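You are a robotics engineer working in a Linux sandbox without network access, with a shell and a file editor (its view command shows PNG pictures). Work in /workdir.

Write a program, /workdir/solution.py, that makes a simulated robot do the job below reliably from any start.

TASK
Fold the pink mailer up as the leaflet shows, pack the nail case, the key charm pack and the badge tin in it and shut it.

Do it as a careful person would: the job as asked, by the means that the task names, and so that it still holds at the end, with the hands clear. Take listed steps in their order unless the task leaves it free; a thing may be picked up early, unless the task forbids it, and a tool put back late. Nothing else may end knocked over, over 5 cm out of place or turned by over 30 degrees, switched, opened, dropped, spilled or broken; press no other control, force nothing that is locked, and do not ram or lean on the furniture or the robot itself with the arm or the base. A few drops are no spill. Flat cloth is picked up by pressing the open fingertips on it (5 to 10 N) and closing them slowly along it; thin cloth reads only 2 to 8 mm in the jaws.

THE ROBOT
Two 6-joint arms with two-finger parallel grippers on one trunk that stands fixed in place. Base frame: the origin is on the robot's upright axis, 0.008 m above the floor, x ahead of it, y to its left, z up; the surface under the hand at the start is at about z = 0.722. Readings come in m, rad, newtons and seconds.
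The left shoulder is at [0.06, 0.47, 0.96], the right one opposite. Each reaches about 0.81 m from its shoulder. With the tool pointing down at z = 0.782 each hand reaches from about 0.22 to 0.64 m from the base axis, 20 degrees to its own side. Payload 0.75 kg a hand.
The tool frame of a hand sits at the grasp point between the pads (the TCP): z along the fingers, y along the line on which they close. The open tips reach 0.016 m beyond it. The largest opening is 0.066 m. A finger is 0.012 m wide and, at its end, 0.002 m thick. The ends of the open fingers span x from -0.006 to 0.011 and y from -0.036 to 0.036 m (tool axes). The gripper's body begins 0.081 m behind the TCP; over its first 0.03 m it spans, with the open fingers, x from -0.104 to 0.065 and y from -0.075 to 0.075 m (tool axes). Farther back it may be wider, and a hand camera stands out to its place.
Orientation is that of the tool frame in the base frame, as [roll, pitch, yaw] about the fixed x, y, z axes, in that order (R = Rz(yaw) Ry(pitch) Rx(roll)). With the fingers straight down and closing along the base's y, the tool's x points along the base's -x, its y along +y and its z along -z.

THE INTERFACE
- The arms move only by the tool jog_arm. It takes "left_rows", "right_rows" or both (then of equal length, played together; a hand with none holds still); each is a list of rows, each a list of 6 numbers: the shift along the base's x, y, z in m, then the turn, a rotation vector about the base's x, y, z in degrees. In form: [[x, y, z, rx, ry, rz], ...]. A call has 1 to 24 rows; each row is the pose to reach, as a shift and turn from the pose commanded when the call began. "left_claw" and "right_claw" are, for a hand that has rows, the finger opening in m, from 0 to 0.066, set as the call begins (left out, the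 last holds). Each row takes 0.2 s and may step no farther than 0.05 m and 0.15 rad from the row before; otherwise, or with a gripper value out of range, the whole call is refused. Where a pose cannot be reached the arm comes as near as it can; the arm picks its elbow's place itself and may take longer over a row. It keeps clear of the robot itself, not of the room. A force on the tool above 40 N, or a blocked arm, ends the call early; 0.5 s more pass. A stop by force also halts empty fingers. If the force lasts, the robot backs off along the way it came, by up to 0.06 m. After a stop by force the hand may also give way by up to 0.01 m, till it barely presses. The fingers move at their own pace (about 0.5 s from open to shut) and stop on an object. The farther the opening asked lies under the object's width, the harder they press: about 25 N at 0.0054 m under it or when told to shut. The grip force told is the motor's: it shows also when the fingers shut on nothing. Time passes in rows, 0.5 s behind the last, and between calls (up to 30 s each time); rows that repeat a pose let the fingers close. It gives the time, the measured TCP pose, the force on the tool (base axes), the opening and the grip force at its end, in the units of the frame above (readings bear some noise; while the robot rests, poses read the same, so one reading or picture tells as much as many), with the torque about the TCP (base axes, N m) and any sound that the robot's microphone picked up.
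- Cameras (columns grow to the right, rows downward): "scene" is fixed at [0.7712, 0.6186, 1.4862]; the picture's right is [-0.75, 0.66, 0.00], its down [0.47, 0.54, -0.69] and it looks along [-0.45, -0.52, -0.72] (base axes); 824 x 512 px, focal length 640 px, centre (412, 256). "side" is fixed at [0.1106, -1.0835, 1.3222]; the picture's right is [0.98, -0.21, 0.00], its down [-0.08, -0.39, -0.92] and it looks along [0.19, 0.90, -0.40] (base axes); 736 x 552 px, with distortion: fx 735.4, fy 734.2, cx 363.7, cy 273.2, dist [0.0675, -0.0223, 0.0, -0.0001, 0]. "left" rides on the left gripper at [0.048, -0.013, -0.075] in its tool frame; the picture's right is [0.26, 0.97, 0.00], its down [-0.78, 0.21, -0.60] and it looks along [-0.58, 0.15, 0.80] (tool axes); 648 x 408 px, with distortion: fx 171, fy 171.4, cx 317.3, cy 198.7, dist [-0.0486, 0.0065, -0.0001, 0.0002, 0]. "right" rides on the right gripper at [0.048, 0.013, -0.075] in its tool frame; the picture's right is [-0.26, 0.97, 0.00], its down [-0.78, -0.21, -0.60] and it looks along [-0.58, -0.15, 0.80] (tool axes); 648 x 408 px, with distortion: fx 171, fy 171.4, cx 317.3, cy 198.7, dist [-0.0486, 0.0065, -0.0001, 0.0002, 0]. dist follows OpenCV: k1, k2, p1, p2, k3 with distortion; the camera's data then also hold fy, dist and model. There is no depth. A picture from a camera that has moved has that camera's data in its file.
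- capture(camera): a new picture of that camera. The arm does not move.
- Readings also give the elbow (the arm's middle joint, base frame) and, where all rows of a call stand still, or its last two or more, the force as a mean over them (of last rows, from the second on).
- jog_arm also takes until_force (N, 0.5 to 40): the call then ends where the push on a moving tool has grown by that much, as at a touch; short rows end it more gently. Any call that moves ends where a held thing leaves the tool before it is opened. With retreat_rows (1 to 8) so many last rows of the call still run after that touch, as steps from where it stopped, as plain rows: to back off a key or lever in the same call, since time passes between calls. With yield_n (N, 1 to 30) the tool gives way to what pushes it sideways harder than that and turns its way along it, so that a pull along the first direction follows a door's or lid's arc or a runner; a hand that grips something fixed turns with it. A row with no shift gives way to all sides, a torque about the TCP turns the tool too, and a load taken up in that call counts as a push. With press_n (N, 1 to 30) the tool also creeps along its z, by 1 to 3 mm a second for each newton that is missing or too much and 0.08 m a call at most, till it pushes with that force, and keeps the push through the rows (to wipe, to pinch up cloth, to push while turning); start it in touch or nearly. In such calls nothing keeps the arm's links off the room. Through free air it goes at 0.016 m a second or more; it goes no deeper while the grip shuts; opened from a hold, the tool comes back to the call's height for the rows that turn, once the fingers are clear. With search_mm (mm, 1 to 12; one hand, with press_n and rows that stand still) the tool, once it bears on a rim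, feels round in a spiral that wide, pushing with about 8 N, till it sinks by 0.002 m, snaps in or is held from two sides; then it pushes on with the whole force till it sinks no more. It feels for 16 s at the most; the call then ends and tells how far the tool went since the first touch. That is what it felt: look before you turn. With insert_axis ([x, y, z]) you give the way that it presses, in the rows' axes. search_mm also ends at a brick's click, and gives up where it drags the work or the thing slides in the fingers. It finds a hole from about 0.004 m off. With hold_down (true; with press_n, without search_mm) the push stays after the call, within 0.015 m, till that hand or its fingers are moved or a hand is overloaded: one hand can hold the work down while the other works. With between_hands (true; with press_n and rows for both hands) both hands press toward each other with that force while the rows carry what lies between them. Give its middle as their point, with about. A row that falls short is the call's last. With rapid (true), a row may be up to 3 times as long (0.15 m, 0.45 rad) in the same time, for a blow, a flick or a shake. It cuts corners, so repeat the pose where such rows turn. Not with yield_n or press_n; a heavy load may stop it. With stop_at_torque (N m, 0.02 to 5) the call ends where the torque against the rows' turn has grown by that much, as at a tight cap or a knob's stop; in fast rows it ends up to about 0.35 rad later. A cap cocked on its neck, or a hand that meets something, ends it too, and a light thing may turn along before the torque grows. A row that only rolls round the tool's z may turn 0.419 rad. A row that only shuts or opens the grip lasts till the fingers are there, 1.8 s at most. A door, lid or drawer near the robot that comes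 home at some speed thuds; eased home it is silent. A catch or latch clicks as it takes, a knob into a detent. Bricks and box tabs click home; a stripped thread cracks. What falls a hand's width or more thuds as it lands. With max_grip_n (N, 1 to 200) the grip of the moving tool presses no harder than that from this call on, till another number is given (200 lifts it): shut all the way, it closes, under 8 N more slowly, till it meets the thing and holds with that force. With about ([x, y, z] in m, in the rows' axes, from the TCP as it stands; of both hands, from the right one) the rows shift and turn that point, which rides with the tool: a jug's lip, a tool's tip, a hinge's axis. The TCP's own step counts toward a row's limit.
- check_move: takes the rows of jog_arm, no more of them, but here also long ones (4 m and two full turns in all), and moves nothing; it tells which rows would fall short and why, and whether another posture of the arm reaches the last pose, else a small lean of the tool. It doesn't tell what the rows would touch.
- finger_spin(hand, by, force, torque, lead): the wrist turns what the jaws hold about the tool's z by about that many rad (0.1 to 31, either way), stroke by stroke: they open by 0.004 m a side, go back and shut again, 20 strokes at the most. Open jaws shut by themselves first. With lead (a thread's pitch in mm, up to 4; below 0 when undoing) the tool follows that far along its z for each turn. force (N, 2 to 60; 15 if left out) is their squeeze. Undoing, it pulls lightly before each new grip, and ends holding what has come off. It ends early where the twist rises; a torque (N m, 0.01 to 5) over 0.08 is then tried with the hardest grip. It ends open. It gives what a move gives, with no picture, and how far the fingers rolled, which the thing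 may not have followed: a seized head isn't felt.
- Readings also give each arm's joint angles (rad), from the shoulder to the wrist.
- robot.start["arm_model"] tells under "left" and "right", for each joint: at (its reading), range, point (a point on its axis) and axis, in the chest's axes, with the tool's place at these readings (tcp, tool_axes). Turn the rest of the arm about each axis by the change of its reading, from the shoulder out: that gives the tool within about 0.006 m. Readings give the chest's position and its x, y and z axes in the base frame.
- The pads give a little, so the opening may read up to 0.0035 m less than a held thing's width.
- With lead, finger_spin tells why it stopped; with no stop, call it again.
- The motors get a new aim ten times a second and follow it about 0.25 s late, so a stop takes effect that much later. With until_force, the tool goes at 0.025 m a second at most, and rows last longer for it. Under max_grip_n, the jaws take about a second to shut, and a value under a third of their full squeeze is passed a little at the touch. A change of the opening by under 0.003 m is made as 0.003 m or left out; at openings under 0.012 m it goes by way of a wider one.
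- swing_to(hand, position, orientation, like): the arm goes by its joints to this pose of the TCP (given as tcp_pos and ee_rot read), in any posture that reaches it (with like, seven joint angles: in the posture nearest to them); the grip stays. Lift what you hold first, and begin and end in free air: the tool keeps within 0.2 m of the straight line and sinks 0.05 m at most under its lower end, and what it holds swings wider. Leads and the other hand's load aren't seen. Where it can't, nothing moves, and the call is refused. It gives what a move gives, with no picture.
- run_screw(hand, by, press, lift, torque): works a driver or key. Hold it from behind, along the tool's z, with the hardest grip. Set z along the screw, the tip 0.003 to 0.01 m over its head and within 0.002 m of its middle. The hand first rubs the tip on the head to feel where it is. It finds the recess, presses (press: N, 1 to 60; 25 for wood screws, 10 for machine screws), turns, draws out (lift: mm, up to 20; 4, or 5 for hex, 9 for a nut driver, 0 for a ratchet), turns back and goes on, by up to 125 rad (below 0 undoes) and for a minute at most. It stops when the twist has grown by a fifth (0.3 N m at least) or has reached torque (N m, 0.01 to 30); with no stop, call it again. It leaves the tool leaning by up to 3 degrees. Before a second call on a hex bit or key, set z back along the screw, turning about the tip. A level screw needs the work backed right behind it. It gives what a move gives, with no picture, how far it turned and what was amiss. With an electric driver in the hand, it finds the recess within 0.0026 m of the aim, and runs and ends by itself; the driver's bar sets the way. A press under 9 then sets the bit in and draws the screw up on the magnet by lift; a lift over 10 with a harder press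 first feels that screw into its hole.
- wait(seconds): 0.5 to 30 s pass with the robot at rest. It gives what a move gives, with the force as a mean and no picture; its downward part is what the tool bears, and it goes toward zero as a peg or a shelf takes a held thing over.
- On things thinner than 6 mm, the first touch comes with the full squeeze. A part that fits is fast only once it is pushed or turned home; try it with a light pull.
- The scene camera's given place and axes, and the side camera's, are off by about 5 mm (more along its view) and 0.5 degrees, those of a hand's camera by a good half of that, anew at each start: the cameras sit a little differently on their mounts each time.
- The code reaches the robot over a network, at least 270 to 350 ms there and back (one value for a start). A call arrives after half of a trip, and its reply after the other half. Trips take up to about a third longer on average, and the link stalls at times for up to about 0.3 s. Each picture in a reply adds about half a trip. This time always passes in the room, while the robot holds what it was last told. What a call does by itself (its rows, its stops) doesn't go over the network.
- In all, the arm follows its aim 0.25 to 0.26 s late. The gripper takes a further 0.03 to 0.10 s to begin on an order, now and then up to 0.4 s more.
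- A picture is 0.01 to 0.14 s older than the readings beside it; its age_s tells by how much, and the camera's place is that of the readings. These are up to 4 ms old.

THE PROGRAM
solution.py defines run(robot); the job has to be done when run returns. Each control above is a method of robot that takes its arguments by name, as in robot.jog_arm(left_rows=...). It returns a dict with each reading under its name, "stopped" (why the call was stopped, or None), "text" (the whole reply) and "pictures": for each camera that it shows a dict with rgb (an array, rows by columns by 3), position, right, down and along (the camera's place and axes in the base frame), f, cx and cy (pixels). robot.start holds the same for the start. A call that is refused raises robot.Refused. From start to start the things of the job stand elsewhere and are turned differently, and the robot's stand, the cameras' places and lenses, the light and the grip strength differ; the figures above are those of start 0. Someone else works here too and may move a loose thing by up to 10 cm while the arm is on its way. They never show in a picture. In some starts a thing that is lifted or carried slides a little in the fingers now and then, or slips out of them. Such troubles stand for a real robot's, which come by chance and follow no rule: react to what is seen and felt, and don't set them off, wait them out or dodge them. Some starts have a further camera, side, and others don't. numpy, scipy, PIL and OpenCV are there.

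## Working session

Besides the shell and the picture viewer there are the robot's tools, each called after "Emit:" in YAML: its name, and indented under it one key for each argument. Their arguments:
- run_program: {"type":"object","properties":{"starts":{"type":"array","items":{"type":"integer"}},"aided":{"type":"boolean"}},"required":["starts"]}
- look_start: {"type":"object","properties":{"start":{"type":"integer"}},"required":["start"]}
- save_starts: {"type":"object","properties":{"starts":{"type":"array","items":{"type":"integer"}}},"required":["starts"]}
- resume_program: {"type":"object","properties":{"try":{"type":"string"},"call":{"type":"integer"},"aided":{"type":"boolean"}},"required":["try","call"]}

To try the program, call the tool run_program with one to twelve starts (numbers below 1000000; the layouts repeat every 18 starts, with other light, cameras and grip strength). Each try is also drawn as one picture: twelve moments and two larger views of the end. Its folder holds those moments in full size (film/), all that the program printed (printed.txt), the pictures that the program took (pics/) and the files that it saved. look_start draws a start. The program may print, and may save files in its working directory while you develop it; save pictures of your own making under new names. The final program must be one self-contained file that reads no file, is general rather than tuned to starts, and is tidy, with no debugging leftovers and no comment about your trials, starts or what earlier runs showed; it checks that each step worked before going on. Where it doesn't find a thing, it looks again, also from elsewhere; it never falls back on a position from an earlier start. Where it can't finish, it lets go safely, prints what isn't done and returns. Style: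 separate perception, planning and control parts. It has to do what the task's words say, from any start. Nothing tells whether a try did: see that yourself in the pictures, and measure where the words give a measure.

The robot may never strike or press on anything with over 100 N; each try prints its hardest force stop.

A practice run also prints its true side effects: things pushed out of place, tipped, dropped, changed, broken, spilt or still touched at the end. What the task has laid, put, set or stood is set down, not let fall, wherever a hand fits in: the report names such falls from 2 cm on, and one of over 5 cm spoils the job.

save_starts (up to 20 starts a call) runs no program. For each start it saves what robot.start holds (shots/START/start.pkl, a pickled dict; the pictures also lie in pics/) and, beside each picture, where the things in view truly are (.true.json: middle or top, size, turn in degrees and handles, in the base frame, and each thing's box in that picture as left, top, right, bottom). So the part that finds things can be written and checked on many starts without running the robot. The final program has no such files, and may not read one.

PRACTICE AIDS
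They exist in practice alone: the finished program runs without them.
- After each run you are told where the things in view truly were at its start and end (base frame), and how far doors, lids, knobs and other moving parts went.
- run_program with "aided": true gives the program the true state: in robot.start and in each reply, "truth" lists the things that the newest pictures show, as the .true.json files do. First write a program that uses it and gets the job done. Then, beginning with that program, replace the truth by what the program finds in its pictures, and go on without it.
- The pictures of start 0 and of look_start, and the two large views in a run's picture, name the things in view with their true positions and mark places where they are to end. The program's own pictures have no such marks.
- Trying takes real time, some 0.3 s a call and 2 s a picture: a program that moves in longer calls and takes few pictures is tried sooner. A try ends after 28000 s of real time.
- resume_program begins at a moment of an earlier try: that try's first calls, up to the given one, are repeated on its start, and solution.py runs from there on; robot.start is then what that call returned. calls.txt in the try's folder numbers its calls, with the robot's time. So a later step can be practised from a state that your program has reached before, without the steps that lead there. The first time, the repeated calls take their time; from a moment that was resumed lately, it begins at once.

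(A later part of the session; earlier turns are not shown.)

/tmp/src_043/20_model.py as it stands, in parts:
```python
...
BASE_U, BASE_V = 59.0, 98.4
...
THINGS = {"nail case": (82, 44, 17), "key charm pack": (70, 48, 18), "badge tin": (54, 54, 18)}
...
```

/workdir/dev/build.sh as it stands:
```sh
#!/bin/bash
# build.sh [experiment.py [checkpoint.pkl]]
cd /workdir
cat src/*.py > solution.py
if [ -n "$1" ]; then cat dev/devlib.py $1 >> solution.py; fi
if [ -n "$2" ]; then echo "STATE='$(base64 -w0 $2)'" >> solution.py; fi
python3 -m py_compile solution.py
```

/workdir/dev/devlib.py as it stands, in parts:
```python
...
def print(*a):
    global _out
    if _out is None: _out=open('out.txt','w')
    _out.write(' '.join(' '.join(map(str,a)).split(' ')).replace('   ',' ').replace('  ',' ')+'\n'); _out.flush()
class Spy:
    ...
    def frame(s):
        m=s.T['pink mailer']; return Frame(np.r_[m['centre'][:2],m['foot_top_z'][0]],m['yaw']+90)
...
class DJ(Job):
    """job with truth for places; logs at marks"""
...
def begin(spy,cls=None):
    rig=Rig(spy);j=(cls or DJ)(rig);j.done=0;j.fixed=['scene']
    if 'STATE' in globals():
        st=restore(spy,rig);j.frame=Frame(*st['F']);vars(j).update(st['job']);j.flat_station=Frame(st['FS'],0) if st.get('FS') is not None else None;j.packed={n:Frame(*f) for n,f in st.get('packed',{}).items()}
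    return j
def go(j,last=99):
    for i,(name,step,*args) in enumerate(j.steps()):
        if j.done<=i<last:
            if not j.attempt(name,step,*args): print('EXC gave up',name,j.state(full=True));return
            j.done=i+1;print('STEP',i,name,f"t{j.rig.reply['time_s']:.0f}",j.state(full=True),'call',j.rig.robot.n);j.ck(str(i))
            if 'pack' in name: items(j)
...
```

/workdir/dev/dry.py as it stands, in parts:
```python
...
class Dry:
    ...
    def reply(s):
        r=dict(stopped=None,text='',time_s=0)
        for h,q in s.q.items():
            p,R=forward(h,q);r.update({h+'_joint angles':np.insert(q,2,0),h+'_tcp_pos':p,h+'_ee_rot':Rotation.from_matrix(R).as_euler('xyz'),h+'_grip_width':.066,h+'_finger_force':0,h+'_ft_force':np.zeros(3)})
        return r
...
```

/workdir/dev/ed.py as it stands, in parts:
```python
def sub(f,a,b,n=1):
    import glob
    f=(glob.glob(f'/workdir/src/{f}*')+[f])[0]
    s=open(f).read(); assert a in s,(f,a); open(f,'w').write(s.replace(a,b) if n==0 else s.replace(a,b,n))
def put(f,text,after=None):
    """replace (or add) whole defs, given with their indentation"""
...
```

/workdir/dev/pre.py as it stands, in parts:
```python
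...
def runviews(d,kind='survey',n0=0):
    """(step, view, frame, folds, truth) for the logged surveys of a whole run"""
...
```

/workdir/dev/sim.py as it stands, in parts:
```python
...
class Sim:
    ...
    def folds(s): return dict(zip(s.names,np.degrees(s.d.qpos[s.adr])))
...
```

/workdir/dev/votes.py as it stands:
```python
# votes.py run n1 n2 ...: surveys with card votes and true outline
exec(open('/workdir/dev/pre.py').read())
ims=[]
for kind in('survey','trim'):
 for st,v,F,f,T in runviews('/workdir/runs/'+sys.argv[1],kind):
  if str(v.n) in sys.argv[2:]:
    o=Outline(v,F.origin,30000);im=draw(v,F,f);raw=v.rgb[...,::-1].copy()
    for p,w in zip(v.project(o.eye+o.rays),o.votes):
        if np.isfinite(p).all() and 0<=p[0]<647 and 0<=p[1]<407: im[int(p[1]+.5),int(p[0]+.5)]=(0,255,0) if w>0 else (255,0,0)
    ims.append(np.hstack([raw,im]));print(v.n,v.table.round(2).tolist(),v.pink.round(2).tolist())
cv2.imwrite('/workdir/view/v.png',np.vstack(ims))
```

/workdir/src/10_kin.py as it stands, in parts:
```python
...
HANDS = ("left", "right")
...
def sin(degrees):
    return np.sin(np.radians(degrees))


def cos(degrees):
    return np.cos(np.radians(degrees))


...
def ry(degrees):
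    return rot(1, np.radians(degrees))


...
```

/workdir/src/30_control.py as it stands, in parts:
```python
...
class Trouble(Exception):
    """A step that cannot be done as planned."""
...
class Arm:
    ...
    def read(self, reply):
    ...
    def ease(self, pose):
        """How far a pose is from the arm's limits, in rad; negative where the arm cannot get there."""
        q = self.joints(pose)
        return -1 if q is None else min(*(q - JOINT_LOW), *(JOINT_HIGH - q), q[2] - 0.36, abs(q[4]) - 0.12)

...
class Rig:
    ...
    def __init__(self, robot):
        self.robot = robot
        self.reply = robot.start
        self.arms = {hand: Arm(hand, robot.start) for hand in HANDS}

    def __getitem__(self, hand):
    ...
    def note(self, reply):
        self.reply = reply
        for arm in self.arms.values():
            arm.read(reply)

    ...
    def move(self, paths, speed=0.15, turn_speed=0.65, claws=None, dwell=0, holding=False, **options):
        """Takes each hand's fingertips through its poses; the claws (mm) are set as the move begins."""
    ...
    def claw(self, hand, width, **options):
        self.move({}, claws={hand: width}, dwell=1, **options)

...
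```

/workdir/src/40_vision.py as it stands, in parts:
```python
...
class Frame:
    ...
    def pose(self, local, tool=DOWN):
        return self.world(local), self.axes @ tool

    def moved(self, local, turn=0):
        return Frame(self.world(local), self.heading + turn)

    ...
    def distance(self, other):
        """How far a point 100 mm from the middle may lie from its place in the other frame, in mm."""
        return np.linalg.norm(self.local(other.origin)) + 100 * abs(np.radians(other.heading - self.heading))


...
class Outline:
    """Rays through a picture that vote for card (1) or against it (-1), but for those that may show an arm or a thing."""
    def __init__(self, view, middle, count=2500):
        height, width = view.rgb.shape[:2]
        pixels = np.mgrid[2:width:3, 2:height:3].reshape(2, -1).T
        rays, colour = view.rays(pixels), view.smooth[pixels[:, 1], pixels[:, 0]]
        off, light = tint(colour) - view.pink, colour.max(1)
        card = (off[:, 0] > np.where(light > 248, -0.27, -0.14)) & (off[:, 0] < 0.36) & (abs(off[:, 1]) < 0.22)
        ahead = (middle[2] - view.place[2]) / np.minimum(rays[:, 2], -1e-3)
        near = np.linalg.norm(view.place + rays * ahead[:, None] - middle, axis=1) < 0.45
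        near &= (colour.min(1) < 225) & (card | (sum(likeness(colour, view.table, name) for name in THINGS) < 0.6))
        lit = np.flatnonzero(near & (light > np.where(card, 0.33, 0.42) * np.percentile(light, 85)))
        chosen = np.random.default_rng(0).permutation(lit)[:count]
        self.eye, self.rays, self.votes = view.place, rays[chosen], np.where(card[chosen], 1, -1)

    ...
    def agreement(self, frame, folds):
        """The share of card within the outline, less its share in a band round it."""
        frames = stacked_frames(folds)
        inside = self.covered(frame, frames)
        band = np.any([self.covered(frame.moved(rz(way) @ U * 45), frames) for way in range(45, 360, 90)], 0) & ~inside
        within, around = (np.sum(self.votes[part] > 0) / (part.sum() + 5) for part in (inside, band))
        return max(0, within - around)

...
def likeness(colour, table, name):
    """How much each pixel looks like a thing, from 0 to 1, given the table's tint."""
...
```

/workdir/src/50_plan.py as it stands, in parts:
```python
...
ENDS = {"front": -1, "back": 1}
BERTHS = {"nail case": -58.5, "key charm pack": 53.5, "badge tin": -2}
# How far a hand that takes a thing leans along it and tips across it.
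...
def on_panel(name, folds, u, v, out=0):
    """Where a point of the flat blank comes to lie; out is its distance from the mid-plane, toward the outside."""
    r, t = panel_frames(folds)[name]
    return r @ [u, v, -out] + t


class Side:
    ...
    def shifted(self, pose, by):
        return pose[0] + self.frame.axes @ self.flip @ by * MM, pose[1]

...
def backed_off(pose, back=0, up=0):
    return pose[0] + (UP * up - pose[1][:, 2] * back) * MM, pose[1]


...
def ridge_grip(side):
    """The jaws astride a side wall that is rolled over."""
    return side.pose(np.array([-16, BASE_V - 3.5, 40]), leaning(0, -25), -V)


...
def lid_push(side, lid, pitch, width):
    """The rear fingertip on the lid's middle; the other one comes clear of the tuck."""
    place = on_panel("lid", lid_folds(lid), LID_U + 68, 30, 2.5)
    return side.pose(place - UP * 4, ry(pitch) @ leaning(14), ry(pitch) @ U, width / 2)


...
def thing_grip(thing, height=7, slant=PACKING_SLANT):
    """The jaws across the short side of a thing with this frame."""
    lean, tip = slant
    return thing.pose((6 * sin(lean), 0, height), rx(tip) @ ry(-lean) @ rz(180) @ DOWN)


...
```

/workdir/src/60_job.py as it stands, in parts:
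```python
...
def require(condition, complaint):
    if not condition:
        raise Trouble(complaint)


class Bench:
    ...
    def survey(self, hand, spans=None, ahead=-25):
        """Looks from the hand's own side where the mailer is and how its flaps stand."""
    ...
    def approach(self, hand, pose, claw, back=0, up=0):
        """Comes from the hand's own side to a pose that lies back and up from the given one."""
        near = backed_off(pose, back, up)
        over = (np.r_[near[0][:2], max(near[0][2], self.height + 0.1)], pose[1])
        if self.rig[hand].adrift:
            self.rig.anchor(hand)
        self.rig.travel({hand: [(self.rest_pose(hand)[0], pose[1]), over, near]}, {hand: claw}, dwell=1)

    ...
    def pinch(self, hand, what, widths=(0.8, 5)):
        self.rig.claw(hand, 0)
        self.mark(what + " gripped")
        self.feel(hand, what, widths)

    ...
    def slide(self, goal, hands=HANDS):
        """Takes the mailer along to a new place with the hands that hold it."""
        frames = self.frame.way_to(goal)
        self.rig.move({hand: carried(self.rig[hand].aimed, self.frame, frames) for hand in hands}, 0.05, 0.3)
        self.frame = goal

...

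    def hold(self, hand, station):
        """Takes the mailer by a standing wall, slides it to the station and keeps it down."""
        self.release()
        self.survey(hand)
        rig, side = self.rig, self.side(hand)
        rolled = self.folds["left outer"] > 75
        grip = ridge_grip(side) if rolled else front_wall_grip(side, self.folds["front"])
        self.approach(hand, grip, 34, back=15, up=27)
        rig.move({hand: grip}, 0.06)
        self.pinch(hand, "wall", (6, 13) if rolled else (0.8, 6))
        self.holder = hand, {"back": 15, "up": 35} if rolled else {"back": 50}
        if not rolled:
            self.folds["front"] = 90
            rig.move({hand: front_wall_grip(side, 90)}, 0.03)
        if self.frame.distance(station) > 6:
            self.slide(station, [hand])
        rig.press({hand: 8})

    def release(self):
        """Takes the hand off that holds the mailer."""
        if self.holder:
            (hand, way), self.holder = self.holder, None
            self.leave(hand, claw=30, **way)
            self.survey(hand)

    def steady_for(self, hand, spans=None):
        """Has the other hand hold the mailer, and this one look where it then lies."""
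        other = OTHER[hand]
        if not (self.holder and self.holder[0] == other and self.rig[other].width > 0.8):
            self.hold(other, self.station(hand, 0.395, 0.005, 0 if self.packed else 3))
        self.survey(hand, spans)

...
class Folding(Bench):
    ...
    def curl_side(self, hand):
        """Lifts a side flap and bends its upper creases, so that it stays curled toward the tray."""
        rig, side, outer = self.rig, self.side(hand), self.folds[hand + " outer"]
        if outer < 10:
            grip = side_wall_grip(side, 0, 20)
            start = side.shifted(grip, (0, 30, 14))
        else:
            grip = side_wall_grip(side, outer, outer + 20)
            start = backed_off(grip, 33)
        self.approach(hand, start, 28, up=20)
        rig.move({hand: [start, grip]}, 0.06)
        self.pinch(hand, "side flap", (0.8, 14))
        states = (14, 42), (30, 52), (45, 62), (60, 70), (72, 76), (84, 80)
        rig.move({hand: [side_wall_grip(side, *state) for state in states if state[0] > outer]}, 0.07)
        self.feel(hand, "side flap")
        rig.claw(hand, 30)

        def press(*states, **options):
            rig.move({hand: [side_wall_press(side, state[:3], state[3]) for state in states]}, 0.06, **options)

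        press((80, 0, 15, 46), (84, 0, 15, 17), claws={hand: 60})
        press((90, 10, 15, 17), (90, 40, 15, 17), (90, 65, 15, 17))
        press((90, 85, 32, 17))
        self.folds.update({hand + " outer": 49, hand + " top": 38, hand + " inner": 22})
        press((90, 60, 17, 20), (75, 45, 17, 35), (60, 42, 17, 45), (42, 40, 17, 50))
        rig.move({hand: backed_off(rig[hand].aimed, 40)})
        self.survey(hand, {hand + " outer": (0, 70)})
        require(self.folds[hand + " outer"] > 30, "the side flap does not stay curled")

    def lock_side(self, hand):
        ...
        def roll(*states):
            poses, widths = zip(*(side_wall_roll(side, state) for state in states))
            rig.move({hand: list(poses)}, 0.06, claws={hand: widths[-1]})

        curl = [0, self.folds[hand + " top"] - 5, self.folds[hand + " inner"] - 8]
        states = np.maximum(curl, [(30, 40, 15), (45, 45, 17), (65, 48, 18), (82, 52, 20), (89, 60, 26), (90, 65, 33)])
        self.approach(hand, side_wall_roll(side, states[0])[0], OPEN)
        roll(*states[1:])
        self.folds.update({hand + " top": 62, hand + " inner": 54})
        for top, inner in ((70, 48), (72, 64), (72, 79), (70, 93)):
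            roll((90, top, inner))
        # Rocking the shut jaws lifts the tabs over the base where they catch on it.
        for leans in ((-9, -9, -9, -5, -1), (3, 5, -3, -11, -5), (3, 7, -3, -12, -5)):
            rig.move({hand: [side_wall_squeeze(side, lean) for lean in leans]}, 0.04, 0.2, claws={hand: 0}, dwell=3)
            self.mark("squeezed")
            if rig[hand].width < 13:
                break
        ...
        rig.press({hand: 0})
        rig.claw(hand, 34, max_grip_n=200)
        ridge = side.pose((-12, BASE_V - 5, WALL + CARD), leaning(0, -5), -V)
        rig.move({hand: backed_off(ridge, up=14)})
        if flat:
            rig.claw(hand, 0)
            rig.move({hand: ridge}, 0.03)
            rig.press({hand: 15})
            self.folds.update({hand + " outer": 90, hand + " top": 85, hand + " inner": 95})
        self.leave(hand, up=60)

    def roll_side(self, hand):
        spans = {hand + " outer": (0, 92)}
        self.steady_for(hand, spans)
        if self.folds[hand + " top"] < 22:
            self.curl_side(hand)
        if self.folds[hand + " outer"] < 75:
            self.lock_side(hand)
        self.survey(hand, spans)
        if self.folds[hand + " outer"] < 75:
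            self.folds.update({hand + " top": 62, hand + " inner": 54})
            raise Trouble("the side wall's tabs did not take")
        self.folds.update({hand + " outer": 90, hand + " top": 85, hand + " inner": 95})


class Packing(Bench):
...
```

```bash
cd /workdir && python3 - <<'E'
exec(open('/workdir/dev/ed.py').read())
sub('40','''        card = (off[:, 0] > np.where(light > 248, -0.27, -0.14)) & (off[:, 0] < 0.36) & (abs(off[:, 1]) < 0.22)
''','''        card = (off[:, 0] > np.where(light > 235, -0.27, -0.16)) & (off[:, 0] < 0.5) & (abs(off[:, 1]) < 0.22)
        other = (off[:, 0] < -0.3) & (sum(likeness(colour, view.table, name) for name in THINGS) < 0.6)
''')
sub('40','''near &= (colour.min(1) < 225) & (card | (sum(likeness(colour, view.table, name) for name in THINGS) < 0.6))''','''near &= (colour.min(1) < 225) & (card | other)''')
sub('30','''        self.reply = robot.start
''','''        self.reply = robot.start
        self.clicks = 0
''')
sub('30','''        self.reply = reply
''','''        self.reply = reply
        self.clicks += sum(line.count("click") for line in reply["text"].splitlines() if line.startswith("heard"))
''')
put('60','''
    def roll_side(self, hand):
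        """Both tabs must be heard to click; a wall that stands after a second go is locked as well."""
        outer = hand + " outer"
        self.steady_for(hand, {outer: (0, 92)})
        again, clicks = self.folds[hand + " top"] > 52, self.rig.clicks
        if self.folds[hand + " top"] < 22:
            self.curl_side(hand)
        self.lock_side(hand)
        self.survey(hand, {outer: (0, 92)})
        locked = self.folds[outer] > 55 if self.rig.clicks - clicks >= 2 else again and self.folds[outer] > 70
        self.folds.update(side_folds(*LOCKED if locked else (self.folds[outer], 62, 54), hand))
        require(locked, "the side wall's tabs did not take")
''')
sub('60','self.folds.update({hand + " outer": 90, hand + " top": 85, hand + " inner": 95})','self.folds.update(side_folds(*LOCKED, hand))')
sub('60','self.folds.update({hand + " outer": 49, hand + " top": 38, hand + " inner": 22})','self.folds.update(side_folds(49, 34, 22, hand))')
sub('60','self.folds.update({hand + " top": 62, hand + " inner": 54})','self.folds.update(side_folds(47, 62, 54, hand))')
put('50','''
def side_folds(outer, top, inner, hand="left"):
    return {hand + " outer": outer, hand + " top": top, hand + " inner": inner}
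''')
sub('50','BERTHS = ','LOCKED = (90, 82, 97)\nBERTHS = ')
put('50','''
def front_wall_grip(side, wall, v=58, lean=20):
    """The jaws astride the front wall's upper edge."""
    r = ry(wall)
    return side.pose(on_panel("front", {"front": wall}, -BASE_U - 36, v), r @ [-cos(lean), sin(lean), 0], -r[:, 2])
''')
put('60','''
    def hold(self, hand, station):
        """Takes the mailer by a standing wall, slides it to the station and keeps it down."""
        self.release()
        self.survey(hand)
        rig, side = self.rig, self.side(hand)
        rolled = all(self.folds[own + " top"] > 72 for own in HANDS)
        if not rolled:
            grip, widths = front_wall_grip(side, self.folds["front"]), (0.8, 6)
        elif rig[hand].ease(side.shifted(ridge_grip(side), (-4, 0, -4))) > 0:
            grip, widths = ridge_grip(side), (6, 13)
        else:
            grip, widths = front_wall_grip(side, 90, 36, 3), (0.8, 6)
        self.approach(hand, grip, 34, back=15, up=27)
        rig.move({hand: grip}, 0.06)
        self.pinch(hand, "wall", widths)
        self.holder = hand, {"back": 15, "up": 35} if rolled else {"back": 50}
        if not rolled:
            self.folds["front"] = 90
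            rig.move({hand: front_wall_grip(side, 90)}, 0.03)
        if self.frame.distance(station) > 6:
            self.slide(station, [hand])
        rig.press({hand: 8})
''')
E
cat > dev/e23.py <<'E'
class P(DJ):
    todo=()
    def hit(s,k):
        if k in s.todo: s.todo.remove(k);print('PROVOKE',k,s.rig.robot.n);return True
    def mark(s,l):
        DJ.mark(s,l)
        if isinstance(l,str) and s.hit(l): raise Trouble('provoked '+l)
    def feel(s,hand,what,*a):
        DJ.feel(s,hand,what,*a)
        if not a and s.hit('feel '+what): raise Trouble('provoked feel '+what)
    def fold_ears(s,h):
        DJ.fold_ears(s,h)
        if s.hit('ears'): raise Trouble('provoked ears')
    def fold_lid_flaps(s,h):
        DJ.fold_lid_flaps(s,h)
        if s.hit('flaps'): raise Trouble('provoked flaps')
    def lock_side(s,h):
        global side_wall_squeeze
        if not s.hit('lock'): return DJ.lock_side(s,h)
        old=side_wall_squeeze
        def bad(*a): raise Trouble('provoked lock')
        side_wall_squeeze=bad
        try: DJ.lock_side(s,h)
        finally: side_wall_squeeze=old
    def fetch(s,name):
        hand,path=DJ.fetch(s,name)
        if s.hit('table '+name): s.rig.claw(hand,66,max_grip_n=200);raise Trouble('provoked slip')
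        if s.hit('tray '+name):
            s.rig.move({hand:path+[thing_grip(s.frame.moved((-8,-22,20),20))]},0.12,holding=True);s.rig.claw(hand,56,max_grip_n=200);raise Trouble('provoked slip')
        return hand,path
    def shut_lid(s,hand):
        global tuck_guide
        if not s.hit('lid'): return DJ.shut_lid(s,hand)
        old=tuck_guide
        tuck_guide=lambda side,lid,*a: old(side,lid,*a) if lid<35 else (backed_off(old(side,30,90,0)[0],up=40) if lid<50 else side.shifted(lid_push(side,lid-15,35,66),(0,0,0)),66)
        try: DJ.shut_lid(s,hand)
        finally: tuck_guide=old
def main(spy):
    j=begin(spy,P);j.skip=('wall g','tuck g','back ear g','lowered','side flap g','front 1','lid g');h=round(spy.frame().heading)
    j.todo={-16:['feel back ear','lid'],1:['front 168','ears','table key charm pack','lid'],10:['feel side flap','tray nail case','flaps'],18:['lock','tray badge tin']}[h];go(j)
E
sed -i 's/thing_grip(s.frame.moved((-8,-22,20),20))/thing_grip(s.frame.moved((-8,-22,20 if name[0]=="n" else 32),15))/' dev/e23.py
dev/build.sh dev/e23.py; python3 /tmp/d2.py | grep -v "tabs did" | grep bad; cat > /tmp/v2.py <<'E'
exec(open('/workdir/dev/pre.py').read())
for s in ('046_start52','046_start37','044_start0'):
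    print(s,[sorted(round(float(Outline(v,F.origin).agreement(F,f)),2) for st,v,F,f,T in runviews(f'runs/{s}',k))[:4] for k in('survey','trim')])
E
python3 /tmp/v2.py
```

```text
046_start52 [[0.87, 0.88, 0.9, 0.91], [0.93, 0.94, 0.94, 0.94]]
046_start37 [[0.88, 0.88, 0.89, 0.89], [0.95, 0.95, 0.96, 0.96]]
044_start0 [[0.87, 0.91, 0.92, 0.92], [0.94, 0.94, 0.94, 0.94]]
```

```bash
cd /workdir && python3 - <<'E'
exec(open('/workdir/dev/ed.py').read())
sub('40','''        card = (off[:, 0] > np.where(light > 235, -0.27, -0.16)) & (off[:, 0] < 0.5) & (abs(off[:, 1]) < 0.22)
        other = (off[:, 0] < -0.3) & ''','''        pinkness = 1 + off[:, 0] / (view.pink - view.table)[0]
        card = (pinkness > np.where(light > 235, 0.38, 0.63)) & (pinkness < 2.2) & (abs(off[:, 1]) < 0.22)
        other = (pinkness < 0.3) & ''')
sub('dev/e23.py',"h=round(spy.frame().heading)","h=min((-16,1,10,18),key=lambda h:abs(h-spy.frame().heading))")
E
python3 /tmp/v2.py; dev/build.sh dev/e23.py
```

```text
046_start52 [[0.89, 0.9, 0.91, 0.91], [0.92, 0.93, 0.94, 0.94]]
046_start37 [[0.89, 0.9, 0.9, 0.9], [0.95, 0.95, 0.95, 0.96]]
044_start0 [[0.91, 0.92, 0.92, 0.94], [0.93, 0.94, 0.94, 0.94]]
```

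Emit:
run_program:
  starts: [58,59,60,66]
  aided: true

```text
start 58: the program ran to its end; ended at 1410 s after 708 calls; force stops 0; side effects: none; picture: runs/047_start58/film.png
truly, at the start (base frame, m): pink mailer middle [0.324, -0.076, 0.733], turned -106.0 degrees; nail case middle [0.558, -0.39, 0.74], turned 48.0 degrees; pink mailer inside top [0.328, -0.077, 0.734], turned -106.0 degrees; key charm pack middle [0.464, -0.508, 0.74], turned 174.0 degrees; badge tin middle [0.437, 0.218, 0.74], turned 78.0 degrees; pink mailer left outer wall middle [0.359, 0.049, 0.733], turned to -0.0 degrees (shut 90.0, open 0.0); pink mailer left wall top middle [0.368, 0.083, 0.733], turned to 0.0 degrees (shut 90.0, open 0.0); pink mailer left inner wall middle [0.378, 0.116, 0.733], turned to 0.0 degrees (shut 90.0, open 0.0); pink mailer left front ear middle [0.271, 0.065, 0.733], turned to -0.0 degrees (shut 90.0, open 0.0); pink mailer left back ear middle [0.442, 0.017, 0.733], turned to 0.0 degrees (shut 90.0, open 0.0); pink mailer right lid wing middle [0.467, -0.231, 0.733], turned to 0.0 degrees (shut 90.0, open 0.0); pink mailer right back ear middle [0.377, -0.217, 0.733], turned to 0.0 degrees (shut 90.0, open 0.0); pink mailer front wall middle [0.237, -0.052, 0.733], turned to 0.0 degrees (shut 90.0, open 0.0); pink mailer back wall middle [0.411, -0.101, 0.733], turned to -0.0 degrees (shut 90.0, open 0.0); pink mailer right inner wall middle [0.27, -0.268, 0.733], turned to 0.0 degrees (shut 90.0, open 0.0); pink mailer left lid wing middle [0.527, -0.018, 0.733], turned to 0.0 degrees (shut 90.0, open 0.0)
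truly, at the end (base frame, m): pink mailer middle [0.502, 0.038, 0.733], turned -123.0 degrees; nail case middle [0.479, -0.026, 0.743], turned -33.0 degrees; pink mailer inside top [0.505, 0.036, 0.734], turned -123.0 degrees; key charm pack middle [0.55, 0.07, 0.743], turned 56.0 degrees; badge tin middle [0.525, 0.018, 0.744], turned 32.0 degrees; pink mailer right lid wing middle [0.451, -0.033, 0.809], turned to 88.2 degrees (shut 90.0, open 0.0); pink mailer right wall top middle [0.45, -0.041, 0.797], turned to 81.1 degrees (shut 90.0, open 0.0); pink mailer left lid wing middle [0.547, 0.113, 0.809], turned to 88.2 degrees (shut 90.0, open 0.0); pink mailer tuck flap middle [0.45, 0.073, 0.849], turned to 58.5 degrees (shut 90.0, open 0.0); pink mailer left wall top middle [0.554, 0.118, 0.796], turned to 83.7 degrees (shut 90.0, open 0.0); pink mailer right back ear middle [0.476, -0.059, 0.763], turned to 89.5 degrees (shut 90.0, open 0.0); pink mailer right outer wall middle [0.448, -0.044, 0.765], turned to 89.6 degrees (shut 90.0, open 0.0); pink mailer left front ear middle [0.527, 0.135, 0.763], turned to 89.5 degrees (shut 90.0, open 0.0); pink mailer right inner wall middle [0.452, -0.038, 0.766], turned to 98.1 degrees (shut 90.0, open 0.0); pink mailer lid middle [0.511, 0.032, 0.828], turned to 54.5 degrees (shut 90.0, open 0.0); pink mailer left outer wall middle [0.556, 0.12, 0.765], turned to 89.6 degrees (shut 90.0, open 0.0)
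truly, parts that move: pink mailer left outer wall turns from 90 (shut) to 0 (open) degrees: -0 at the start, -0 to 90.4 on the way, 89.6 at the end; pink mailer left wall top turns from 90 (shut) to 0 (open) degrees: 0 at the start, -3.3 to 99.4 on the way, 83.7 at the end; pink mailer left inner wall turns from 90 (shut) to 0 (open) degrees: 0 at the start, 0 to 100.1 on the way, 95.6 at the end; pink mailer left front ear turns from 90 (shut) to 0 (open) degrees: -0 at the start, -11.7 to 169.4 on the way, 89.5 at the end; pink mailer left back ear turns from 90 (shut) to 0 (open) degrees: 0 at the start, -32.1 to 165.6 on the way, 89.5 at the end; pink mailer right lid wing turns from 90 (shut) to 0 (open) degrees: 0 at the start, 0 to 167.3 on the way, 88.2 at the end; pink mailer right back ear turns from 90 (shut) to 0 (open) degrees: 0 at the start, -27.5 to 165.4 on the way, 89.5 at the end; pink mailer front wall turns from 90 (shut) to 0 (open) degrees: 0 at the start, 0 to 142.8 on the way, 90.6 at the end

start 59: the program ran to its end; ended at 1472 s after 731 calls; force stops 0; side effects: none; picture: runs/047_start59/film.png
truly, at the start (base frame, m): pink mailer middle [0.304, -0.131, 0.741], turned -89.0 degrees; nail case middle [0.506, -0.362, 0.748], turned -59.0 degrees; pink mailer inside top [0.308, -0.13, 0.743], turned -89.0 degrees; key charm pack middle [0.491, -0.496, 0.749], turned -3.0 degrees; badge tin middle [0.348, 0.3, 0.749], turned 143.0 degrees; pink mailer left back ear middle [0.39, -0.007, 0.741], turned to 0.0 degrees (shut 90.0, open 0.0); pink mailer left outer wall middle [0.301, -0.001, 0.741], turned to -0.0 degrees (shut 90.0, open 0.0); pink mailer left wall top middle [0.3, 0.034, 0.741], turned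 to 0.0 degrees (shut 90.0, open 0.0); pink mailer left inner wall middle [0.299, 0.069, 0.741], turned to 0.0 degrees (shut 90.0, open 0.0); pink mailer left lid wing middle [0.481, -0.016, 0.741], turned to 0.0 degrees (shut 90.0, open 0.0); pink mailer back wall middle [0.395, -0.128, 0.741], turned to -0.0 degrees (shut 90.0, open 0.0); pink mailer left front ear middle [0.212, -0.012, 0.741], turned to -0.0 degrees (shut 90.0, open 0.0); pink mailer lid middle [0.484, -0.126, 0.741], turned to -0.0 degrees (shut 90.0, open 0.0); pink mailer front wall middle [0.214, -0.133, 0.741], turned to 0.0 degrees (shut 90.0, open 0.0); pink mailer right inner wall middle [0.309, -0.33, 0.741], turned to 0.0 degrees (shut 90.0, open 0.0); pink mailer right wall top middle [0.308, -0.295, 0.741], turned to 0.0 degrees (shut 90.0, open 0.0)
truly, at the end (base frame, m): pink mailer middle [0.495, -0.002, 0.741], turned -108.0 degrees; nail case middle [0.483, -0.061, 0.751], turned -15.0 degrees; pink mailer inside top [0.498, -0.003, 0.743], turned -108.0 degrees; key charm pack middle [0.517, 0.055, 0.752], turned -106.0 degrees; badge tin middle [0.514, -0.008, 0.752], turned 101.0 degrees; pink mailer right lid wing middle [0.471, -0.085, 0.832], turned to 92.0 degrees (shut 90.0, open 0.0); pink mailer left lid wing middle [0.524, 0.081, 0.832], turned to 87.8 degrees (shut 90.0, open 0.0); pink mailer right wall top middle [0.465, -0.093, 0.805], turned to 87.5 degrees (shut 90.0, open 0.0); pink mailer tuck flap middle [0.451, 0.012, 0.889], turned to 49.4 degrees (shut 90.0, open 0.0); pink mailer left wall top middle [0.524, 0.088, 0.805], turned to 87.1 degrees (shut 90.0, open 0.0); pink mailer right outer wall middle [0.464, -0.096, 0.773], turned to 89.6 degrees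 (shut 90.0, open 0.0); pink mailer right inner wall middle [0.467, -0.089, 0.774], turned to 91.9 degrees (shut 90.0, open 0.0); pink mailer lid middle [0.514, -0.009, 0.847], turned to 42.2 degrees (shut 90.0, open 0.0); pink mailer left front ear middle [0.493, 0.098, 0.771], turned to 89.5 degrees (shut 90.0, open 0.0); pink mailer right back ear middle [0.497, -0.103, 0.772], turned to 89.5 degrees (shut 90.0, open 0.0); pink mailer right front ear middle [0.435, -0.083, 0.771], turned to 89.5 degrees (shut 90.0, open 0.0)
truly, parts that move: pink mailer left back ear turns from 90 (shut) to 0 (open) degrees: 0 at the start, -32.8 to 172 on the way, 89.5 at the end; pink mailer left outer wall turns from 90 (shut) to 0 (open) degrees: -0 at the start, -0 to 90.5 on the way, 89.6 at the end; pink mailer left wall top turns from 90 (shut) to 0 (open) degrees: 0 at the start, -3.2 to 99 on the way, 87.1 at the end; pink mailer left inner wall turns from 90 (shut) to 0 (open) degrees: 0 at the start, 0 to 110.5 on the way, 92.2 at the end; pink mailer left lid wing turns from 90 (shut) to 0 (open) degrees: 0 at the start, 0 to 163.8 on the way, 87.8 at the end; pink mailer back wall turns from 90 (shut) to 0 (open) degrees: -0 at the start, -0 to 107.9 on the way, 89.8 at the end; pink mailer left front ear turns from 90 (shut) to 0 (open) degrees: -0 at the start, -15.9 to 171.5 on the way, 89.5 at the end; pink mailer lid turns from 90 (shut) to 0 (open) degrees: -0 at the start, -1.1 to 87 on the way, 42.2 at the end

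start 60: the program ran to its end; ended at 1331 s after 640 calls; force stops 0; side effects: none; picture: runs/047_start60/film.png
truly, at the start (base frame, m): pink mailer middle [0.386, -0.04, 0.733], turned -80.0 degrees; nail case middle [0.322, -0.423, 0.74], turned -12.0 degrees; pink mailer inside top [0.39, -0.04, 0.734], turned -80.0 degrees; key charm pack middle [0.634, -0.251, 0.74], turned 133.0 degrees; badge tin middle [0.422, 0.395, 0.74], turned -134.0 degrees; pink mailer right inner wall middle [0.422, -0.236, 0.733], turned to 0.0 degrees (shut 90.0, open 0.0); pink mailer right wall top middle [0.415, -0.203, 0.733], turned to 0.0 degrees (shut 90.0, open 0.0); pink mailer left outer wall middle [0.363, 0.088, 0.733], turned to -0.0 degrees (shut 90.0, open 0.0); pink mailer right outer wall middle [0.409, -0.168, 0.733], turned to -0.0 degrees (shut 90.0, open 0.0); pink mailer right front ear middle [0.32, -0.175, 0.733], turned to -0.0 degrees (shut 90.0, open 0.0); pink mailer left wall top middle [0.357, 0.122, 0.733], turned to 0.0 degrees (shut 90.0, open 0.0); pink mailer left front ear middle [0.277, 0.063, 0.733], turned to -0.0 degrees (shut 90.0, open 0.0); pink mailer left inner wall middle [0.351, 0.156, 0.733], turned to 0.0 degrees (shut 90.0, open 0.0); pink mailer left back ear middle [0.452, 0.095, 0.733], turned to 0.0 degrees (shut 90.0, open 0.0); pink mailer front wall middle [0.297, -0.056, 0.733], turned to 0.0 degrees (shut 90.0, open 0.0); pink mailer back wall middle [0.475, -0.024, 0.733], turned to -0.0 degrees (shut 90.0, open 0.0)
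truly, at the end (base frame, m): pink mailer middle [0.403, 0.002, 0.733], turned -84.0 degrees; nail case middle [0.394, -0.019, 0.743], turned -164.0 degrees; pink mailer inside top [0.407, 0.003, 0.734], turned -84.0 degrees; key charm pack middle [0.4, 0.056, 0.743], turned 97.0 degrees; badge tin middle [0.405, -0.003, 0.76], turned -166.0 degrees; pink mailer left lid wing middle [0.452, 0.118, 0.854], turned to 0.1 degrees (shut 90.0, open 0.0); pink mailer right lid wing middle [0.475, -0.101, 0.854], turned to -0.6 degrees (shut 90.0, open 0.0); pink mailer left wall top middle [0.393, 0.097, 0.796], turned to 80.6 degrees (shut 90.0, open 0.0); pink mailer right wall top middle [0.412, -0.092, 0.796], turned to 80.1 degrees (shut 90.0, open 0.0); pink mailer tuck flap middle [0.465, 0.009, 0.938], turned to -0.0 degrees (shut 90.0, open 0.0); pink mailer left outer wall middle [0.393, 0.1, 0.764], turned to 89.6 degrees (shut 90.0, open 0.0); pink mailer left front ear middle [0.36, 0.094, 0.763], turned to 89.5 degrees (shut 90.0, open 0.0); pink mailer right outer wall middle [0.413, -0.096, 0.764], turned to 89.6 degrees (shut 90.0, open 0.0); pink mailer left inner wall middle [0.393, 0.093, 0.766], turned to 98.7 degrees (shut 90.0, open 0.0); pink mailer right front ear middle [0.38, -0.096, 0.763], turned to 89.5 degrees (shut 90.0, open 0.0); pink mailer right inner wall middle [0.412, -0.089, 0.766], turned to 99.1 degrees (shut 90.0, open 0.0)
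truly, parts that move: pink mailer right inner wall turns from 90 (shut) to 0 (open) degrees: 0 at the start, 0 to 109.2 on the way, 99.1 at the end; pink mailer right wall top turns from 90 (shut) to 0 (open) degrees: 0 at the start, -3.4 to 91.7 on the way, 80.1 at the end; pink mailer left outer wall turns from 90 (shut) to 0 (open) degrees: -0 at the start, -0.1 to 90.4 on the way, 89.6 at the end; pink mailer right outer wall turns from 90 (shut) to 0 (open) degrees: -0 at the start, -3.2 to 90.4 on the way, 89.6 at the end; pink mailer right front ear turns from 90 (shut) to 0 (open) degrees: -0 at the start, -10.6 to 171.5 on the way, 89.5 at the end; pink mailer left wall top turns from 90 (shut) to 0 (open) degrees: 0 at the start, -3.9 to 97.6 on the way, 80.6 at the end; pink mailer left front ear turns from 90 (shut) to 0 (open) degrees: -0 at the start, -10.4 to 170.3 on the way, 89.5 at the end; pink mailer left inner wall turns from 90 (shut) to 0 (open) degrees: 0 at the start, 0 to 111.1 on the way, 98.7 at the end

start 66: the program ran to its end; ended at 1435 s after 683 calls; force stops 2, the hardest at 40 N; side effects: none; picture: runs/047_start66/film.png
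truly, at the start (base frame, m): pink mailer middle [0.333, 0.034, 0.723], turned -72.0 degrees; nail case middle [0.549, -0.139, 0.73], turned 53.0 degrees; pink mailer inside top [0.337, 0.035, 0.724], turned -72.0 degrees; key charm pack middle [0.295, -0.417, 0.73], turned -121.0 degrees; badge tin middle [0.397, 0.34, 0.73], turned 124.0 degrees; pink mailer right inner wall middle [0.394, -0.155, 0.723], turned to 0.0 degrees (shut 90.0, open 0.0); pink mailer right wall top middle [0.383, -0.123, 0.723], turned to 0.0 degrees (shut 90.0, open 0.0); pink mailer left outer wall middle [0.293, 0.158, 0.723], turned to -0.0 degrees (shut 90.0, open 0.0); pink mailer right outer wall middle [0.373, -0.09, 0.723], turned to -0.0 degrees (shut 90.0, open 0.0); pink mailer left back ear middle [0.38, 0.177, 0.723], turned to 0.0 degrees (shut 90.0, open 0.0); pink mailer left wall top middle [0.282, 0.191, 0.723], turned to 0.0 degrees (shut 90.0, open 0.0); pink mailer back wall middle [0.419, 0.062, 0.723], turned to -0.0 degrees (shut 90.0, open 0.0); pink mailer right front ear middle [0.285, -0.109, 0.723], turned to -0.0 degrees (shut 90.0, open 0.0); pink mailer left front ear middle [0.211, 0.122, 0.723], turned to -0.0 degrees (shut 90.0, open 0.0); pink mailer left inner wall middle [0.271, 0.223, 0.723], turned to 0.0 degrees (shut 90.0, open 0.0); pink mailer right back ear middle [0.455, -0.054, 0.723], turned to 0.0 degrees (shut 90.0, open 0.0)
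truly, at the end (base frame, m): pink mailer middle [0.379, 0.063, 0.723], turned -88.0 degrees; nail case middle [0.382, 0.003, 0.733], turned 1.0 degrees; pink mailer inside top [0.383, 0.063, 0.724], turned -88.0 degrees; key charm pack middle [0.379, 0.121, 0.733], turned 93.0 degrees; badge tin middle [0.377, 0.062, 0.734], turned 118.0 degrees; pink mailer left wall top middle [0.375, 0.158, 0.787], turned to 81.6 degrees (shut 90.0, open 0.0); pink mailer left lid wing middle [0.376, 0.151, 0.76], turned to 89.1 degrees (shut 90.0, open 0.0); pink mailer left outer wall middle [0.375, 0.162, 0.755], turned to 89.6 degrees (shut 90.0, open 0.0); pink mailer left inner wall middle [0.375, 0.155, 0.756], turned to 97.7 degrees (shut 90.0, open 0.0); pink mailer left front ear middle [0.342, 0.157, 0.754], turned to 89.5 degrees (shut 90.0, open 0.0); pink mailer left back ear middle [0.407, 0.16, 0.753], turned to 89.5 degrees (shut 90.0, open 0.0); pink mailer right wall top middle [0.382, -0.032, 0.787], turned to 80.8 degrees (shut 90.0, open 0.0); pink mailer lid middle [0.379, 0.063, 0.784], turned to 91.1 degrees (shut 90.0, open 0.0); pink mailer right outer wall middle [0.382, -0.035, 0.755], turned to 89.6 degrees (shut 90.0, open 0.0); pink mailer right lid wing middle [0.382, -0.024, 0.76], turned to 89.1 degrees (shut 90.0, open 0.0); pink mailer right front ear middle [0.349, -0.033, 0.754], turned to 89.5 degrees (shut 90.0, open 0.0)
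truly, parts that move: pink mailer right inner wall turns from 90 (shut) to 0 (open) degrees: 0 at the start, 0 to 109.6 on the way, 98.5 at the end; pink mailer right wall top turns from 90 (shut) to 0 (open) degrees: 0 at the start, -3 to 94.2 on the way, 80.8 at the end; pink mailer left outer wall turns from 90 (shut) to 0 (open) degrees: -0 at the start, -0.3 to 90.4 on the way, 89.6 at the end; pink mailer right outer wall turns from 90 (shut) to 0 (open) degrees: -0 at the start, -2.3 to 90.9 on the way, 89.6 at the end; pink mailer left back ear turns from 90 (shut) to 0 (open) degrees: 0 at the start, -32.5 to 164.2 on the way, 89.5 at the end; pink mailer left wall top turns from 90 (shut) to 0 (open) degrees: 0 at the start, -3.2 to 99 on the way, 81.6 at the end; pink mailer back wall turns from 90 (shut) to 0 (open) degrees: -0 at the start, -0 to 91.2 on the way, 91.2 at the end; pink mailer right front ear turns from 90 (shut) to 0 (open) degrees: -0 at the start, -11.6 to 170.3 on the way, 89.5 at the end
```

```bash
cd /workdir && dev/s
```

```text
== runs/047_start58: STEP 17 bend the lid's right flaps t1173 (395,-7,0) llw=86 rlw=85 tf=54 call 567
Could not raise the back wall: provoked feel back ear.
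LETGO 156 raise_back_wall turn feel (324,9,-1) bw=62 lbe=12
Could not shut the lid: the lid does not stay shut.
LETGO 608 shut require (420,64,-6) 
Could not shut the lid: the lid does not stay shut.
LETGO 647 shut require (446,48,-12) 
Could not shut the lid: the lid does not go right down.
LETGO 684 shut shut_lid shut_lid require (502,38,-33) l=54
Could not shut the lid: the left hand cannot reach its work.
LETGO 698 shut lift_lid approach travel (502,38,-33) 
EXC gave up shut the lid (502,38,-33) bw=90 fw=91 lbe=90 lfe=90 liw=96 llw=88 low=90 lwt=84 l=54 rbe=90 rfe=90 riw=98 rlw=88 row=90 rwt=81 tf=58
ITEMS nail [ 0 -56 12] 1; key [ 4 53 12] -1; badg [ 2 -2 13] -27;
== runs/047_start59: STEP 17 bend the lid's right flaps t1242 (397,-5,0) llw=88 rlw=92 tf=52 call 603
Could not raise the front wall: provoked front 168.
LETGO 184 raise_front_wall mark (424,-1,-1) fw=143 lfe=-12 rfe=-12
Could not fold the left ears in: provoked ears.
LETGO 273 fold_ears (397,2,3) 
Could not pack the key charm pack: provoked slip.
LETGO 489 pack fetch (395,6,3) 
Could not shut the lid: the lid does not stay shut.
LETGO 645 shut require (457,57,-7) 
Could not shut the lid: the lid does not stay shut.
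LETGO 684 shut require (480,39,-12) 
Could not shut the lid: the left hand cannot reach [0.5 0.1 0.9].
LETGO 704 shut shut_lid shut_lid move sample (496,14,-17) l=52 tf=60
Could not shut the lid: the left hand cannot reach its work.
LETGO 721 shut shut_lid shut_lid travel (495,-2,-18) 
EXC gave up shut the lid (495,-2,-18) bw=90 fw=91 lbe=90 lfe=90 liw=92 llw=88 low=90 lwt=87 l=42 rbe=90 rfe=90 riw=92 rlw=92 row=90 rwt=88 tf=49
ITEMS nail [ 3 -55 11] 2; key [ 2 57 12] 0; badg [ 3 0 12] 25;
== runs/047_start60: STEP 14 pack the key charm pack t1114 (403,2,6) call 517
Could not roll the right side over and lock it: provoked feel side flap.
LETGO 324 roll_side curl_side feel (404,-1,-2) riw=5 row=80 rwt=-3
Could not pack the nail case: provoked slip.
LETGO 467 pack fetch (400,5,4) 
Could not pack the badge tin: the badge tin does not lie clear of the lid's flaps.
LETGO 542 pack require (403,2,6) 
Could not pack the badge tin: the badge tin does not lie clear of the lid's flaps.
LETGO 572 pack require (403,2,6) 
Could not pack the badge tin: the badge tin does not lie clear of the lid's flaps.
LETGO 600 pack require (403,2,6) 
Could not pack the badge tin: the badge tin does not lie clear of the lid's flaps.
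LETGO 628 pack require (403,2,6) 
EXC gave up pack the badge tin (403,2,6) bw=89 fw=90 lbe=90 lfe=90 liw=99 low=90 lwt=81 rbe=90 rfe=90 riw=99 row=90 rwt=80
ITEMS nail [-12 -20 12] 11; key [ 2 54 12] 0; badg [ 60 389 9] 40;
== runs/047_start66: STEP 18 shut the lid t1435 (379,63,2) llw=89 l=91 rlw=89 tf=88 call 683
Could not roll the right side over and lock it: provoked lock.
LETGO 320 roll_side lock_side lock_side bad (392,-2,-1) rbe=90 riw=68 row=90 rwt=94
Could not roll the right side over and lock it: stopped in row 10 (right hand): the force on the tool passed its limit at 40 N (the readings are from after the stop).
LETGO 347 roll_side lock_side lock_side roll move (392,0,-1) rbe=94 rfe=103 row=91
Could not roll the right side over and lock it: stopped in row 10 (right hand): the force on the tool passed its limit at 40 N (the readings are from after the stop).
LETGO 374 roll_side lock_side lock_side roll move (394,0,-1) rbe=95 rfe=107 row=91
Could not pack the badge tin: provoked slip.
LETGO 558 pack fetch (388,6,4) 
ITEMS nail [ 2 -58 12] -1; key [ 3 56 12] 1; badg [-2 -1 13] 25;
```

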